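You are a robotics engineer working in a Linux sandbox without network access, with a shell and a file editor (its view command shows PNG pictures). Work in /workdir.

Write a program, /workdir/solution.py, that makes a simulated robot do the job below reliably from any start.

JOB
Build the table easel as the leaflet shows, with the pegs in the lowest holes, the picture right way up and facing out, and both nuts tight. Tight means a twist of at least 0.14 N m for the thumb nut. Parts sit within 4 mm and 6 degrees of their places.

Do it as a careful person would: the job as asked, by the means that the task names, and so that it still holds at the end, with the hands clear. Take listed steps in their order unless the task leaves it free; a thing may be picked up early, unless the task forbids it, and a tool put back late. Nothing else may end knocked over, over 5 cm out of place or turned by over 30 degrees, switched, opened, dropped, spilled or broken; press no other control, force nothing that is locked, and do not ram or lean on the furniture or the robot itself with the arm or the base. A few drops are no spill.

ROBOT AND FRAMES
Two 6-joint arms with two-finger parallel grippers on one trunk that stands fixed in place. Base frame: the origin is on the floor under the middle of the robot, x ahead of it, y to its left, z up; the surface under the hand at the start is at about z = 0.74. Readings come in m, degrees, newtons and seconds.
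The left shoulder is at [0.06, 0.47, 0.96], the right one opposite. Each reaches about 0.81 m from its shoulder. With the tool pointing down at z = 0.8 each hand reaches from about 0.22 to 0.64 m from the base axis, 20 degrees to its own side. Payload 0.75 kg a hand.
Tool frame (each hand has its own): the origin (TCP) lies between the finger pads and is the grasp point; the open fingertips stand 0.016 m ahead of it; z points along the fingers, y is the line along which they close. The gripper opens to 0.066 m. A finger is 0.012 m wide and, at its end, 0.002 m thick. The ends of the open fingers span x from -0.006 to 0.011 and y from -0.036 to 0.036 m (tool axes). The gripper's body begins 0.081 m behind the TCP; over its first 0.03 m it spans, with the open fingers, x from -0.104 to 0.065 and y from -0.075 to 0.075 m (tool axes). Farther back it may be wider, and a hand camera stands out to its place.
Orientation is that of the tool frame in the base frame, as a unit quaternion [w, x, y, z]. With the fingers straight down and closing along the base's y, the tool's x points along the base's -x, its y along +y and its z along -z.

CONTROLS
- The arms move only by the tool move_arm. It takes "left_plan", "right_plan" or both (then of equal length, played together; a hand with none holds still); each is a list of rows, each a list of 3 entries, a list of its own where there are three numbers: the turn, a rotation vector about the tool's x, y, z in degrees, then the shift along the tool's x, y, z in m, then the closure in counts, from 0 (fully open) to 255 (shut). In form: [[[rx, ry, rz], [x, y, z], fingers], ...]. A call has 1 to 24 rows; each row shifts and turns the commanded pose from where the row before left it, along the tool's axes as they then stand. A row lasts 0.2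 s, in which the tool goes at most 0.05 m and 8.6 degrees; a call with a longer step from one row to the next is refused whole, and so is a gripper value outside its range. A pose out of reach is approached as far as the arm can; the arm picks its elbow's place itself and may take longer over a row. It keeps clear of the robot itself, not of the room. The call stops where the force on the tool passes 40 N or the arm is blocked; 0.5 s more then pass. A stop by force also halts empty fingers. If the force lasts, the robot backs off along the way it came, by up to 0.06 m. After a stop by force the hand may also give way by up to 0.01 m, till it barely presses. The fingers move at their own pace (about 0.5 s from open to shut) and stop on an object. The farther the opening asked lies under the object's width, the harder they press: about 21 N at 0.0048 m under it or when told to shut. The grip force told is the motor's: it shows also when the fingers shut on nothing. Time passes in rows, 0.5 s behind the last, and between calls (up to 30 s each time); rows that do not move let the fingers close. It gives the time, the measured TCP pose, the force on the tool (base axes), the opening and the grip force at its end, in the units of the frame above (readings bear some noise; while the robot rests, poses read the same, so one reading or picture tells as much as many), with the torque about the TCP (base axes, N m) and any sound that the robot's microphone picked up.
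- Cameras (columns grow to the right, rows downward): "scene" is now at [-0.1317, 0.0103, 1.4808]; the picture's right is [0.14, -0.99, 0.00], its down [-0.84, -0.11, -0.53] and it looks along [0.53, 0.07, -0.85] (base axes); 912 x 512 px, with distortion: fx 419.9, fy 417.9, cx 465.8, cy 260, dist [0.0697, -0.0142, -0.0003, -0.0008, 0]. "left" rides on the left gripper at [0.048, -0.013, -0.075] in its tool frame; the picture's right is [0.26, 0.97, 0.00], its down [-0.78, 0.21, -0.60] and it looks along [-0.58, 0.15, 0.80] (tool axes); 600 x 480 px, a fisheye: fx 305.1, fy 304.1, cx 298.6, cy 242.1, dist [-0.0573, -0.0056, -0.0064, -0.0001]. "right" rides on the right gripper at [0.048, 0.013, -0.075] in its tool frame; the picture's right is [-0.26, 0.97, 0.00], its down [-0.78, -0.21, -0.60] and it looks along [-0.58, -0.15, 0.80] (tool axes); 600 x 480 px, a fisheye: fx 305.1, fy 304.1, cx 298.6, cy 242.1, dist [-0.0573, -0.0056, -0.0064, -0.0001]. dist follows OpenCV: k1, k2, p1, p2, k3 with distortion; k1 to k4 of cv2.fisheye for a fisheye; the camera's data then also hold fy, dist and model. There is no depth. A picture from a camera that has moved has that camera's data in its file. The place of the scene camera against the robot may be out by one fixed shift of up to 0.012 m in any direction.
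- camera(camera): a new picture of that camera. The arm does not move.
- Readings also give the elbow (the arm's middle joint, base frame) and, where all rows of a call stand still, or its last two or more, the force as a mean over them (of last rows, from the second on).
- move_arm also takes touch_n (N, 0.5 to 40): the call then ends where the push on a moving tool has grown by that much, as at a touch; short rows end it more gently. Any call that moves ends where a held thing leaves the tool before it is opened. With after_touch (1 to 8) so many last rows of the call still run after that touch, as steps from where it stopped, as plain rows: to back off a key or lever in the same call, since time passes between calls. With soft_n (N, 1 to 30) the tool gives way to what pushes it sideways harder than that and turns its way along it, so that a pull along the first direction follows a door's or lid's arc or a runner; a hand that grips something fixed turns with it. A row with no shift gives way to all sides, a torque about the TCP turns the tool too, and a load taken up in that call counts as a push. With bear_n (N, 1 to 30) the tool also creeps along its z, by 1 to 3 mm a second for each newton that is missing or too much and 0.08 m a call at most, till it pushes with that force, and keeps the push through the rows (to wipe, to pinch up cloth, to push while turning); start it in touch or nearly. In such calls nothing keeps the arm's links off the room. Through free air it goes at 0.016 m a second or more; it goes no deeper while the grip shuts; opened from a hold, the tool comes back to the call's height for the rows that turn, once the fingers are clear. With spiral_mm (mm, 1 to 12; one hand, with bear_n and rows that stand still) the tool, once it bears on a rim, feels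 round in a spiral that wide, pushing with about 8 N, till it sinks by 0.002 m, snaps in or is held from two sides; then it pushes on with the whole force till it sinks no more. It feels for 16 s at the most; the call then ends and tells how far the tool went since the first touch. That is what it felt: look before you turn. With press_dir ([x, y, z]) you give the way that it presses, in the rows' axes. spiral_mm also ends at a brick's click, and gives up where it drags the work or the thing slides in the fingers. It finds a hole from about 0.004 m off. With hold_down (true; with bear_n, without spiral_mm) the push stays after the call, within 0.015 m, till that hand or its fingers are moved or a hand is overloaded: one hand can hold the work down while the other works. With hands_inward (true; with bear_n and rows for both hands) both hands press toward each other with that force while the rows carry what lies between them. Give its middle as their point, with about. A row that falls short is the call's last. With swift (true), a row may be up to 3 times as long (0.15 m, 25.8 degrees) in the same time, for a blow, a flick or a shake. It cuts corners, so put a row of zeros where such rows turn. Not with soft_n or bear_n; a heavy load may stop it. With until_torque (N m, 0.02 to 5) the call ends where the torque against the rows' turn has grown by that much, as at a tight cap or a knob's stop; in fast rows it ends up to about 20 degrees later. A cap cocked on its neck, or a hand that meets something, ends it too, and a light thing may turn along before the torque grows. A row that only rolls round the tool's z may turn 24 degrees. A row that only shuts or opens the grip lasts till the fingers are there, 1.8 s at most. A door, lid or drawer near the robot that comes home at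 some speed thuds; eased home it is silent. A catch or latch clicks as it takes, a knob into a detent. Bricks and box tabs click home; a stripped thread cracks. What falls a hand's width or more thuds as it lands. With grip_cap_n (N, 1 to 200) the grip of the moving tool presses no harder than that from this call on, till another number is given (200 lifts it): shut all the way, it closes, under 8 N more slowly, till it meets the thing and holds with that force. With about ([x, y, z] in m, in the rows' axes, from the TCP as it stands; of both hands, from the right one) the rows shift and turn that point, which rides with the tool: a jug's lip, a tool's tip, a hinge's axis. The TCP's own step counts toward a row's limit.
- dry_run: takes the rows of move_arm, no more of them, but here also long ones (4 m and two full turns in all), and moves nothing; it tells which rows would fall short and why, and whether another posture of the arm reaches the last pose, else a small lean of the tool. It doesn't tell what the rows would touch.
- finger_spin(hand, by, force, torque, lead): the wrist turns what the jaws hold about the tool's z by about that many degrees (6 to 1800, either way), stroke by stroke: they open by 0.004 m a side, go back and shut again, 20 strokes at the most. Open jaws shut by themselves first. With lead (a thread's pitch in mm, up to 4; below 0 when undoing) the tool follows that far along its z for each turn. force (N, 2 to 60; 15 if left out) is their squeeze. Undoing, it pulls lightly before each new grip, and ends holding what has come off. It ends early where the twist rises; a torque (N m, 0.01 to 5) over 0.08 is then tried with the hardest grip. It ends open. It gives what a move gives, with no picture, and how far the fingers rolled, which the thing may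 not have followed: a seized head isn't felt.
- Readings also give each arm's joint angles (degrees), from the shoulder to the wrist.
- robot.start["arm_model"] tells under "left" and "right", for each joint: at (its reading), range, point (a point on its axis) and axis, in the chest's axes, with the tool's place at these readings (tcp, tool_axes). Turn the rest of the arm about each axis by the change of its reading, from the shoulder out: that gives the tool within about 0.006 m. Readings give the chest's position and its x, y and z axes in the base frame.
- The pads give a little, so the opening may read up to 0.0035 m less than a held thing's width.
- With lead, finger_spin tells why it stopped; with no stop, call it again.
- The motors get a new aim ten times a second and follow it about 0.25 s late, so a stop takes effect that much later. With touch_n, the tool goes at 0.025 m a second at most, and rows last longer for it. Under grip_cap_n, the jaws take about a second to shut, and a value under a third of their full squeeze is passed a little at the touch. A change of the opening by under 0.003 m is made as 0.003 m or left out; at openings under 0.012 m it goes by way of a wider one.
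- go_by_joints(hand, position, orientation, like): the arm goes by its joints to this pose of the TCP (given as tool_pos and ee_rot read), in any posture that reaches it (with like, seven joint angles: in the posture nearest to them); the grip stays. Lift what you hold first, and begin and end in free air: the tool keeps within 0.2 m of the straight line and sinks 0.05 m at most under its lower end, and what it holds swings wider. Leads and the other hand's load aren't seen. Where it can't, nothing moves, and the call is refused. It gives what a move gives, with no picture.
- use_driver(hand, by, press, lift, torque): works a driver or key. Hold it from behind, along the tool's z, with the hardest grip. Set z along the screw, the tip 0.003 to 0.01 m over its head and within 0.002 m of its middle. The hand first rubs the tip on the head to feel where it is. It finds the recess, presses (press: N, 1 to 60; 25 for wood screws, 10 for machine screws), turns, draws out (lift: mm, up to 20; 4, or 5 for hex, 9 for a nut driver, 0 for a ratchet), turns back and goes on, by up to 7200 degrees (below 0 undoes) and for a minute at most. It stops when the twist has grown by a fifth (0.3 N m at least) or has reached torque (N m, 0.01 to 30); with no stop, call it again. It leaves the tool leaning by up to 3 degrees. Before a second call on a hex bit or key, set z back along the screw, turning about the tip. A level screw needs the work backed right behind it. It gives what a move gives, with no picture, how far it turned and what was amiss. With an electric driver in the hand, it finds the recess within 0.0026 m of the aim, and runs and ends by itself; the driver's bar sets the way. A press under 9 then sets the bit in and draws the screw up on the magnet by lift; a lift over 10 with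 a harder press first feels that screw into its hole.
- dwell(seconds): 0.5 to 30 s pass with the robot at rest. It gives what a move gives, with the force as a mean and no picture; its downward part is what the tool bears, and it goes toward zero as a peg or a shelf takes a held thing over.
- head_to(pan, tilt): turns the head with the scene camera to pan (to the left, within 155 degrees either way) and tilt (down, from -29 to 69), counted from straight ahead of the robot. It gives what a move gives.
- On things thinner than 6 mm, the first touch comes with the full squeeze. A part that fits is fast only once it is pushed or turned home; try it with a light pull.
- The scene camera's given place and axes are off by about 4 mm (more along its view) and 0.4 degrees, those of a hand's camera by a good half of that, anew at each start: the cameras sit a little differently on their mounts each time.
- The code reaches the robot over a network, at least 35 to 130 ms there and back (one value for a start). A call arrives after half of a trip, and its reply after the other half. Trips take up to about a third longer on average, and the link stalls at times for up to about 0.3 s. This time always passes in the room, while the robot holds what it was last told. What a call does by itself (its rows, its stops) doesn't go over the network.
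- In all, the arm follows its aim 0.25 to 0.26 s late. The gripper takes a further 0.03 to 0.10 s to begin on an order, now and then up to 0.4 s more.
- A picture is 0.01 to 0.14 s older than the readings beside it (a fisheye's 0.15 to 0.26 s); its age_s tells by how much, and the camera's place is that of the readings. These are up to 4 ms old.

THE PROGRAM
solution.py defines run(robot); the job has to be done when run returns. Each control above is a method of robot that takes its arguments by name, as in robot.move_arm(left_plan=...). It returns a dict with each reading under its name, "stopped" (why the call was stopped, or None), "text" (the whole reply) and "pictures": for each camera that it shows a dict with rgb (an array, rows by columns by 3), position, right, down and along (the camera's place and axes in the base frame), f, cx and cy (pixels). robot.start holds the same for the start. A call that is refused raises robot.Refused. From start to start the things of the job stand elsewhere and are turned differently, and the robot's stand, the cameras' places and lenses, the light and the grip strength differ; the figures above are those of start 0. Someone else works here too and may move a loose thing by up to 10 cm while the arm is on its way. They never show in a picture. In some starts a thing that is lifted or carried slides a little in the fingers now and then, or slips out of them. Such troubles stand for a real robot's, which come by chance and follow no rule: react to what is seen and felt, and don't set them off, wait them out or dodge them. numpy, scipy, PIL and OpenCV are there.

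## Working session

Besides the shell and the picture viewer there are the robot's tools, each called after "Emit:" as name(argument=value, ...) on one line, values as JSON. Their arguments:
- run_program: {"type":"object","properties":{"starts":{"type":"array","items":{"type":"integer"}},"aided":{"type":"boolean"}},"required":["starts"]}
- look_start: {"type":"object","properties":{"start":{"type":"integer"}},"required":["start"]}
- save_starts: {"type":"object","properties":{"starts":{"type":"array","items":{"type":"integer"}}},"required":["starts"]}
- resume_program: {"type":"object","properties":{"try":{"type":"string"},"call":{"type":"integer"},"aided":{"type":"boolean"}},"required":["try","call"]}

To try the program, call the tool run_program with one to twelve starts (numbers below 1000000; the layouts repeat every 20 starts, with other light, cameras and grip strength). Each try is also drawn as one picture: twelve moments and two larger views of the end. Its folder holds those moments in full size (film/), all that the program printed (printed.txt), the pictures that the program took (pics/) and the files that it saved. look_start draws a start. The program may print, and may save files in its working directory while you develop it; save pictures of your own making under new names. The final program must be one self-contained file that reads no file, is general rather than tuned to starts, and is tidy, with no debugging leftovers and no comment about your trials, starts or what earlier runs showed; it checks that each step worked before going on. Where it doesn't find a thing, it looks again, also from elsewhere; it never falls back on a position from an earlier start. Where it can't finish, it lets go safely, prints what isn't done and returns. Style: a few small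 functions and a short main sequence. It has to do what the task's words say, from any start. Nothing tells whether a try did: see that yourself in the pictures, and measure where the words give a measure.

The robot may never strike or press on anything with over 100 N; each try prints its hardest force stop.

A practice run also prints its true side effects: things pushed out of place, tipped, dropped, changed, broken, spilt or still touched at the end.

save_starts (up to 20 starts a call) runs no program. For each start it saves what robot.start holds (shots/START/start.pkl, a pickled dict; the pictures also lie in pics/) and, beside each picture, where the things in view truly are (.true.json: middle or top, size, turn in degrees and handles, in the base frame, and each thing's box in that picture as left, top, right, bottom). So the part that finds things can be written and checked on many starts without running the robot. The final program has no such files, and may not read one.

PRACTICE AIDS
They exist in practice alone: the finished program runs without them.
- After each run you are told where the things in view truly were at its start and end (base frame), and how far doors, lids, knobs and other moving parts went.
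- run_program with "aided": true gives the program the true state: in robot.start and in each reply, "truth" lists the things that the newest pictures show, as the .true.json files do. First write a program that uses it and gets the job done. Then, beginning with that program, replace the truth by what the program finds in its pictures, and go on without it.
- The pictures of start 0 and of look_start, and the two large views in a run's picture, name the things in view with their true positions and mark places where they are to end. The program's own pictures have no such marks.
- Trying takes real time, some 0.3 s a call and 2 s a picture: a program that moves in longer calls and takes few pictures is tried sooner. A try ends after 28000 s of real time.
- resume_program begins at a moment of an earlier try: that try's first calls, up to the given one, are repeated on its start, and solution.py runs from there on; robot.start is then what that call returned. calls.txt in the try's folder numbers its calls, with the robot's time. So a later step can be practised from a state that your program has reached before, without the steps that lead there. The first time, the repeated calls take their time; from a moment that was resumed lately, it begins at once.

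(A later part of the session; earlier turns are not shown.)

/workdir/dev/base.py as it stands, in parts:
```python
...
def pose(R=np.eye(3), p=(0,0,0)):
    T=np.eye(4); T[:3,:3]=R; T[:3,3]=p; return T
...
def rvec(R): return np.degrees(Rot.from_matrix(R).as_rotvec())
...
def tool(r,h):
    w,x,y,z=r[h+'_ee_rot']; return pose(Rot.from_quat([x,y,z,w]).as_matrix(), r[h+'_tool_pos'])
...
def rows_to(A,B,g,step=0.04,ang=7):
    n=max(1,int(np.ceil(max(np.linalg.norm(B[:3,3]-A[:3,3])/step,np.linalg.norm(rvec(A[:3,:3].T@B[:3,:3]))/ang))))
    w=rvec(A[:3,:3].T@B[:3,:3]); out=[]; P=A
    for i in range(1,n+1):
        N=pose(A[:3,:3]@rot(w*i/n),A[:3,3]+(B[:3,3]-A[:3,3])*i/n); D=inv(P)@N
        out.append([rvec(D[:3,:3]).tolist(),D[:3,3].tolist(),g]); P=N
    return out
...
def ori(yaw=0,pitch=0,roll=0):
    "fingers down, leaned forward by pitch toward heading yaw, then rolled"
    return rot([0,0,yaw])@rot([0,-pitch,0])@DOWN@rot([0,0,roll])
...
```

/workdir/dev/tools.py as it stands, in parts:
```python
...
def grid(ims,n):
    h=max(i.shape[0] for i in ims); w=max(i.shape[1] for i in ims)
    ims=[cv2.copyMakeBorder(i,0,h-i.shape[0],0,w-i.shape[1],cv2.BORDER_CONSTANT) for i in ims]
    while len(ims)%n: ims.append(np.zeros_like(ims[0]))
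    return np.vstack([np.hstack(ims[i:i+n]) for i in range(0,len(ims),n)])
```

View /workdir/v/a.png

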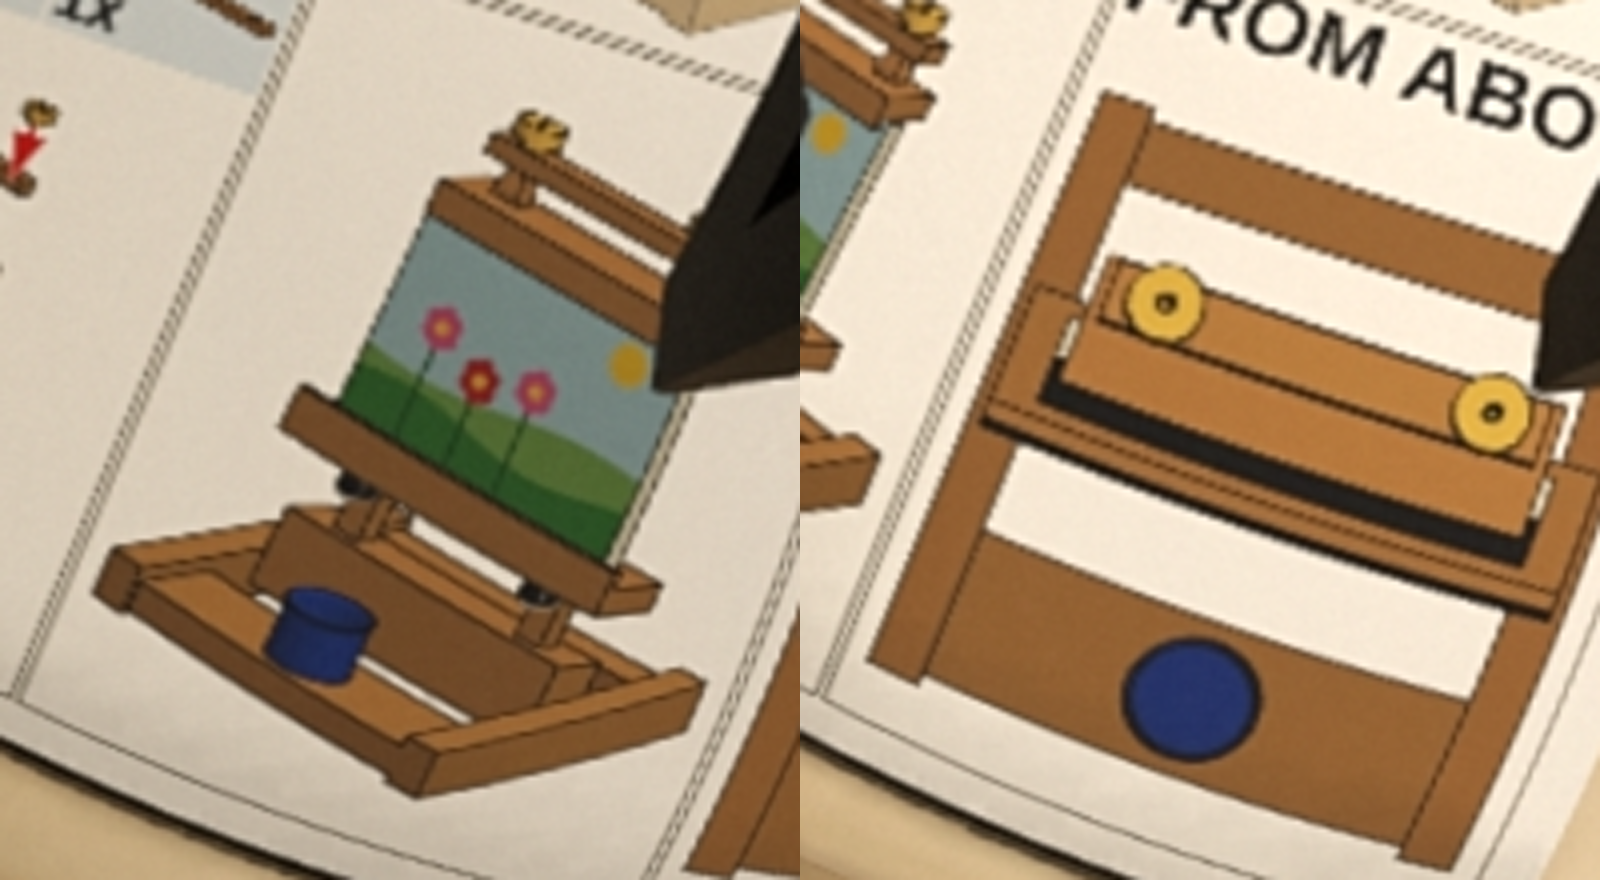

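```bash
cd /workdir; cat > dev/x2.py <<'EOF'
def run(robot):
    r=robot.start
    B=np.array([t['centre'] for t in r['truth'] if t['name']=='easel work board'][0])*[1,1,0]
    cmd={h:tool(r,h) for h in('left','right')}
    log=[]
    def go(h,T,g=0):
        rows=rows_to(cmd[h],T,g)
        for i in range(0,len(rows),24):
            r=robot.move_arm(**{h+'_plan':rows[i:i+24]})
        cmd[h]=T
        M=tool(r,h)
        print(h,'err',np.round((M[:3,3]-T[:3,3])*1000,1),np.round(rvec(M[:3,:3]@T[:3,:3].T),1),r[h+'_contact_force'],r['stopped'],r['t'],r[h+'_joint angles'])
        log.append(('move',h,T,r))
        return r
    def shot(c):
        r=robot.camera(camera=c); log.append(('pic',c,None,r)); return r
    def look(h,target,R,d,off=0.0):
        p=B+target-R[:,2]*d-R[:,0]*off
        go(h,pose(R,p)); shot(h)
    go('right',pose(ori(0,0),(0.35,-0.35,1.0)))
    h='left'
    look(h,[0.03,0,0.8],ori(-20,0),0.15)
    look(h,[0.07,0.0,0.8],ori(-20,10),0.08)
    look(h,[0.07,0.06,0.8],ori(-20,10),0.04,0.01)
    look(h,[0.07,0.06,0.8],ori(-90,20),0.05,0.01)
    look(h,[0.03,0.1,0.79],ori(-90,35),0.1)
    look(h,[-0.05,0.0,0.78],ori(-30,10),0.07)
    look(h,[-0.05,0.0,0.78],ori(0,30),0.09)
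    look(h,[-0.01,0.19,0.77],ori(0,0),0.16)
    look(h,[-0.13,0.19,0.77],ori(0,0),0.035,0.02)
    look(h,[-0.13,0.19,0.77],ori(-80,20),0.04,0.02)
    look(h,[0.11,0.19,0.77],ori(-80,20),0.04,0.02)
    look(h,[0.05,0.19,0.77],ori(0,0),0.04,0.02)
    look(h,[0.04,0.315,0.78],ori(0,0),0.05,0.02)
    look(h,[0.03,0.315,0.78],ori(0,30),0.05,0.02)
    look(h,[0.03,0.343,0.78],ori(-80,10),0.05,0.02)
    look(h,[-0.044,0.364,0.76],ori(-40,25),0.035,0.01)
    look(h,[0.105,0.397,0.79],ori(-20,15),0.06,0.01)
    go('left',pose(ori(0,0),(0.35,0.45,1.0)))
    h='right'
    look(h,[0.03,0,0.8],ori(20,0),0.15)
    look(h,[0.07,-0.06,0.8],ori(80,20),0.05,0.01)
    look(h,[-0.05,-0.265,0.77],ori(0,0),0.15)
    look(h,[-0.05,-0.265,0.77],ori(0,0),0.06,0.02)
    look(h,[-0.09,-0.265,0.77],ori(0,25),0.06,0.02)
    look(h,[-0.096,-0.34,0.77],ori(80,25),0.04,0.02)
    look(h,[-0.012,-0.34,0.77],ori(80,25),0.04,0.02)
    look(h,[0.03,-0.265,0.77],ori(0,15),0.06,0.02)
    look(h,[0.06,-0.35,0.77],ori(80,25),0.08,0.02)
    look(h,[0.06,-0.35,0.77],ori(80,25),0.18,0.02)
    look(h,[0.125,-0.265,0.87],ori(80,0),0.06,0.0)
    go('right',pose(ori(0,0),(0.35,-0.4,1.0)))
    shot('scene')
    pickle.dump(log,open('log.pkl','wb'))
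EOF
cat dev/base.py dev/x2.py > solution.py
```

```text
(no output)
```

Emit:
run_program(starts=[1], aided=true)

```text
start 1: the program ran to its end; ended at 65 s after 60 calls; force stops 0; side effects: none; picture: runs/004_start1/film.png
truly, at the start (base frame, m): easel upright middle [0.378, 0.115, 0.769], turned -90.0 degrees; ledge peg middle [0.428, 0.293, 0.777], turned -90.0 degrees; easel upright middle [0.378, 0.165, 0.769], turned -90.0 degrees; ledge peg middle [0.428, 0.237, 0.777], turned -90.0 degrees; canvas ledge middle [0.293, -0.315, 0.761], turned -90.0 degrees; flower canvas middle [0.514, -0.315, 0.812], turned -90.0 degrees; canvas clamp bar middle [0.377, -0.315, 0.762], turned -90.0 degrees; easel head rail middle [0.449, -0.315, 0.764], turned -90.0 degrees; blue dipper pot middle [0.494, 0.347, 0.772], turned -179.0 degrees; thumb nut middle [0.269, 0.249, 0.756], turned 131.0 degrees; thumb nut middle [0.345, 0.314, 0.756], turned -112.0 degrees; easel base middle [0.419, -0.05, 0.776], turned -90.0 degrees; easel work board middle [0.389, -0.05, 0.764], turned -90.0 degrees; blue tray middle [0.649, -0.235, 0.752], turned -90.0 degrees; easel leaflet middle [0.682, 0.245, 0.873], turned -95.0 degrees
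truly, at the end (base frame, m): easel upright middle [0.378, 0.115, 0.769], turned -90.0 degrees; ledge peg middle [0.428, 0.293, 0.777], turned -90.0 degrees; easel upright middle [0.378, 0.165, 0.769], turned -90.0 degrees; ledge peg middle [0.428, 0.237, 0.777], turned -90.0 degrees; canvas ledge middle [0.293, -0.315, 0.761], turned -90.0 degrees; flower canvas middle [0.514, -0.315, 0.812], turned -90.0 degrees; canvas clamp bar middle [0.377, -0.315, 0.762], turned -90.0 degrees; easel head rail middle [0.449, -0.315, 0.764], turned -90.0 degrees; blue dipper pot middle [0.494, 0.347, 0.772], turned -179.0 degrees; thumb nut middle [0.269, 0.249, 0.756], turned 131.0 degrees; thumb nut middle [0.345, 0.314, 0.756], turned -112.0 degrees; painted red t-shirt middle [0.377, -0.666, 0.772], its own corners (two of the hem, then the upper outer ends) [[0.298, -0.67, 0.741], [0.37, -0.662, 0.741], [0.426, -0.764, 0.741], [0.322, -0.589, 0.741]], the middle of its top edge [0.461, -0.688, 0.745], 21% lying open; blue tray middle [0.649, -0.235, 0.752], turned -90.0 degrees; easel base middle [0.419, -0.05, 0.776], turned -90.0 degrees; easel work board middle [0.389, -0.05, 0.764], turned -90.0 degrees
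24.9  52.9  20.5] [-0.7 -0.8  4.9] [0.5, -1.2, 3.1] None 17.9 [55.1, 12.9, 0.0, 122.6, -0.3, 43.6, 60.3]
left err [-28.3  52.2   8. ] [ 0.7 -0.1  4.8] [3.3, -5.1, -4.1] None 21.1 [54.9, 5.9, 0.0, 137.7, 19.8, 19.2, -38.2]
left err [-31.1  72.7  15.7] [-0.4 -0.2  4.9] [-5.9, 3.0, 1.3] None 22.9 [26.5, 28.5, 0.0, 97.9, 22.7, 42.0, -64.1]
left err [-28.7  69.9  16.4] [-0.6 -0.3  4.9] [-6.9, 4.6, 1.0] None 26.1 [35.0, 29.6, 0.0, 93.8, 0.3, 55.9, 39.7]
left err [-41.7  67.2   5.9] [0.5 1.1 4.7] [7.1, -2.8, -2.9] None 27.5 [21.6, 17.6, 0.0, 112.2, 0.1, 51.4, 26.1]
left err [-38.9  66.2   8.1] [0.2 1.  5.9] [6.2, -2.7, -3.8] None 29.2 [34.6, 4.1, 0.0, 138.6, -52.9, 23.4, 87.1]
left err [-42.6  63.5  16. ] [-0.5 -0.4  5. ] [-5.9, 0.4, -0.7] None 32.2 [16.2, 8.0, 0.0, 124.8, 13.2, 42.2, -68.4]
left err [-41.8  55.3  11.5] [-0.3  0.4  3.6] [6.1, -2.1, -2.7] None 34.3 [15.0, -1.3, 0.0, 156.5, 79.8, 9.3, -99.1]
left err [-48.1  67.9  14.6] [-0.8 -0.4  4.5] [-6.5, -0.1, 0.0] None 36.0 [6.4, 7.9, 0.0, 121.7, 5.3, 35.3, -13.0]
left err [-52.9  56.1   3.7] [-1.   0.8  4.6] [1.2, 0.2, -4.8] None 37.9 [-9.5, -20.9, 0.0, 122.0, 1.0, 79.8, -5.0]
right err [1.  0.4 2.3] [ 0.1 -0.1 -0.2] [-8.9, -10.4, -2.9] None 40.1 [49.4, 44.9, 0.0, 41.0, 0.1, 94.0, 29.6]
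right err [ -2.5  -0.1 -10.1] [-0.9  1.   0. ] [7.7, 5.7, -2.3] None 42.5 [36.7, 34.5, 0.0, 84.2, 17.8, 49.3, -53.4]
right err [ 2.8  2.7 -3. ] [0.3 0.3 0.6] [5.8, 4.0, -1.8] None 45.6 [28.9, 0.1, 0.0, 118.4, 0.6, 61.8, 28.0]
right err [1.6 3.2 8.1] [ 0.8 -0.6  0.2] [1.0, 0.8, 3.5] None 46.8 [27.5, 11.3, 0.0, 121.7, 0.7, 46.2, 26.8]
right err [ 3.6 -0.6 -0.4] [-0.1  0.7 -0.6] [4.5, 4.0, -2.1] None 48.2 [45.4, -2.1, 0.0, 147.7, -46.6, 24.1, 87.3]
right err [0.5 3.  4.4] [ 0.7 -0.6 -0.3] [-6.0, 1.7, 1.0] None 51.5 [-0.3, 1.3, 0.0, 148.6, 48.4, 34.8, -121.6]
right err [-0.8  2.1  4.7] [ 0.8 -0.6 -0. ] [-5.5, 1.0, 1.4] None 52.7 [-0.4, 12.2, 0.0, 131.3, 42.3, 39.5, -114.5]
right err [1.3 0.3 4.3] [ 0.9 -0.5  0.2] [-5.3, -3.5, 1.3] None 55.7 [26.1, 13.8, 0.0, 120.0, -11.1, 32.4, 34.6]
right err [0.3 3.7 3.3] [ 0.8 -0.1 -0.2] [-8.2, 1.6, 0.2] None 58.8 [-4.2, 17.1, 0.0, 113.6, 33.6, 51.7, -105.8]
right err [  0.2   3.1 -10. ] [1.2 1.5 0.3] [0.1, 0.3, -5.3] None 60.1 [-10.9, 9.6, 0.0, 107.1, 28.0, 68.2, -102.6]
right err [ 0.4 -1.1  4.2] [ 1.  -0.2 -0.1] [-9.2, -2.3, -1.1] None 61.7 [18.3, 26.2, 0.0, 77.0, 0.9, 76.2, -61.9]
right err [ 3.4  3.3 -4.9] [0.6 0.3 0.7] [7.2, 1.7, 0.0] None 64.7 [13.6, -9.1, 0.0, 112.7, 0.7, 76.6, 12.6]
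```

```bash
cd /workdir; head -12 runs/004_start1/printed.txt; python3 -c "
import sys; sys.path.insert(0,'dev')
from tools import *
L=pickle.load(open('runs/004_start1/log.pkl','rb'))
for l in L[:12]:
    if l[0]=='move': print([x for x in l[3]['text'].split('\n') if not x.startswith(('left_','right_','chest','head'))], list(l[3].keys())[-6:])
ims=[l[3]['pictures'][l[1]]['rgb'][::-1,::-1,::-1].copy() for l in L if l[0]=='pic' and l[1]!='scene']
for i,m in enumerate(ims): cv2.putText(m,str(i),(5,30),0,1,(0,255,0),2)
cv2.imwrite('v/a.png',grid(ims[:9],3));cv2.imwrite('v/b.png',grid(ims[9:17],3));cv2.imwrite('v/c.png',grid(ims[17:],3))
"
```

```text
right err [ 3.8  2.4 -3. ] [0.3 0.5 0.1] [7.1, 3.2, 0.5] None 1.6 [22.3, -6.1, 0.0, 109.1, 0.5, 77.3, 22.1]
left err [-13.5  66.4  16.1] [-0.2 -0.2  5.3] [-3.9, 5.5, 0.1] None 3.6 [52.7, 56.9, 0.0, 15.3, 0.0, 107.6, 38.0]
left err [-17.9  69.4  -8.6] [2.1 1.5 4.7] [9.5, -14.7, -0.6] None 4.8 [52.5, 48.1, 0.0, 51.2, -6.1, 75.4, 38.2]
left err [-22.   71.8  -4.9] [1.7 1.3 4.8] [8.3, -9.2, -2.5] None 5.9 [47.7, 41.4, 0.0, 70.4, -6.2, 62.0, 35.0]
left err [-21.6  70.8  -3.7] [1.3 1.1 4.9] [-0.2, -2.0, -3.5] None 8.7 [40.3, 35.5, 0.0, 80.9, 17.3, 52.2, -53.9]
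left err [-29.2  64.1   2.5] [1.  0.9 4.3] [6.8, -5.0, -2.4] None 10.0 [30.0, 16.5, 0.0, 112.9, 46.4, 40.4, -89.1]
left err [-12.9  60.1  16.3] [-0.2 -0.2  4.8] [-3.9, 8.4, 0.3] None 12.6 [63.0, 33.5, 0.0, 79.3, -7.2, 59.3, 41.0]
left err [-11.7  56.4  14.5] [0.  0.1 4.8] [-1.4, 8.5, 0.7] None 14.4 [75.4, 33.9, 0.0, 81.7, -33.5, 63.1, 95.2]
left err [-28.7  59.5   3.7] [1.  0.1 4.6] [4.6, -5.3, -2.3] None 16.3 [43.3, 11.9, 0.0, 99.2, -0.6, 69.8, 48.0]
left err [-24.9  52.9  20.5] [-0.7 -0.8  4.9] [0.5, -1.2, 3.1] None 17.9 [55.1, 12.9, 0.0, 122.6, -0.3, 43.6, 60.3]
left err [-28.3  52.2   8. ] [ 0.7 -0.1  4.8] [3.3, -5.1, -4.1] None 21.1 [54.9, 5.9, 0.0, 137.7, 19.8, 19.2, -38.2]
left err [-31.1  72.7  15.7] [-0.4 -0.2  4.9] [-5.9, 3.0, 1.3] None 22.9 [26.5, 28.5, 0.0, 97.9, 22.7, 42.0, -64.1]
['t: 1.6', "right joints allow a turn about the tool's z of: [150.0, -190.0]"] ["right joints allow a turn about the tool's z of", 'chest position', 'chest axes', 'head pan, tilt', 'truth', 'pictures']
['t: 3.6', 'left hand out of reach, approached as far as the arm can: row 7 (row 7: the arm is stretched; short by 0.033 m and 2.0 degrees)', "left joints allow a turn about the tool's z of: [210.0, -130.0]"] ["left joints allow a turn about the tool's z of", 'chest position', 'chest axes', 'head pan, tilt', 'truth', 'pictures']
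['t: 4.8', "left joints allow a turn about the tool's z of: [210.0, -130.0]"] ["left joints allow a turn about the tool's z of", 'chest position', 'chest axes', 'head pan, tilt', 'truth', 'pictures']
['t: 5.9', "left joints allow a turn about the tool's z of: [210.0, -140.0]"] ["left joints allow a turn about the tool's z of", 'chest position', 'chest axes', 'head pan, tilt', 'truth', 'pictures']
['t: 8.7', "left joints allow a turn about the tool's z of: [120.0, -230.0]"] ["left joints allow a turn about the tool's z of", 'chest position', 'chest axes', 'head pan, tilt', 'truth', 'pictures']
['t: 10.0', "left joints allow a turn about the tool's z of: [80.0, -260.0]"] ["left joints allow a turn about the tool's z of", 'chest position', 'chest axes', 'head pan, tilt', 'truth', 'pictures']
['t: 12.6', "left joints allow a turn about the tool's z of: [210.0, -130.0]"] ["left joints allow a turn about the tool's z of", 'chest position', 'chest axes', 'head pan, tilt', 'truth', 'pictures']
```

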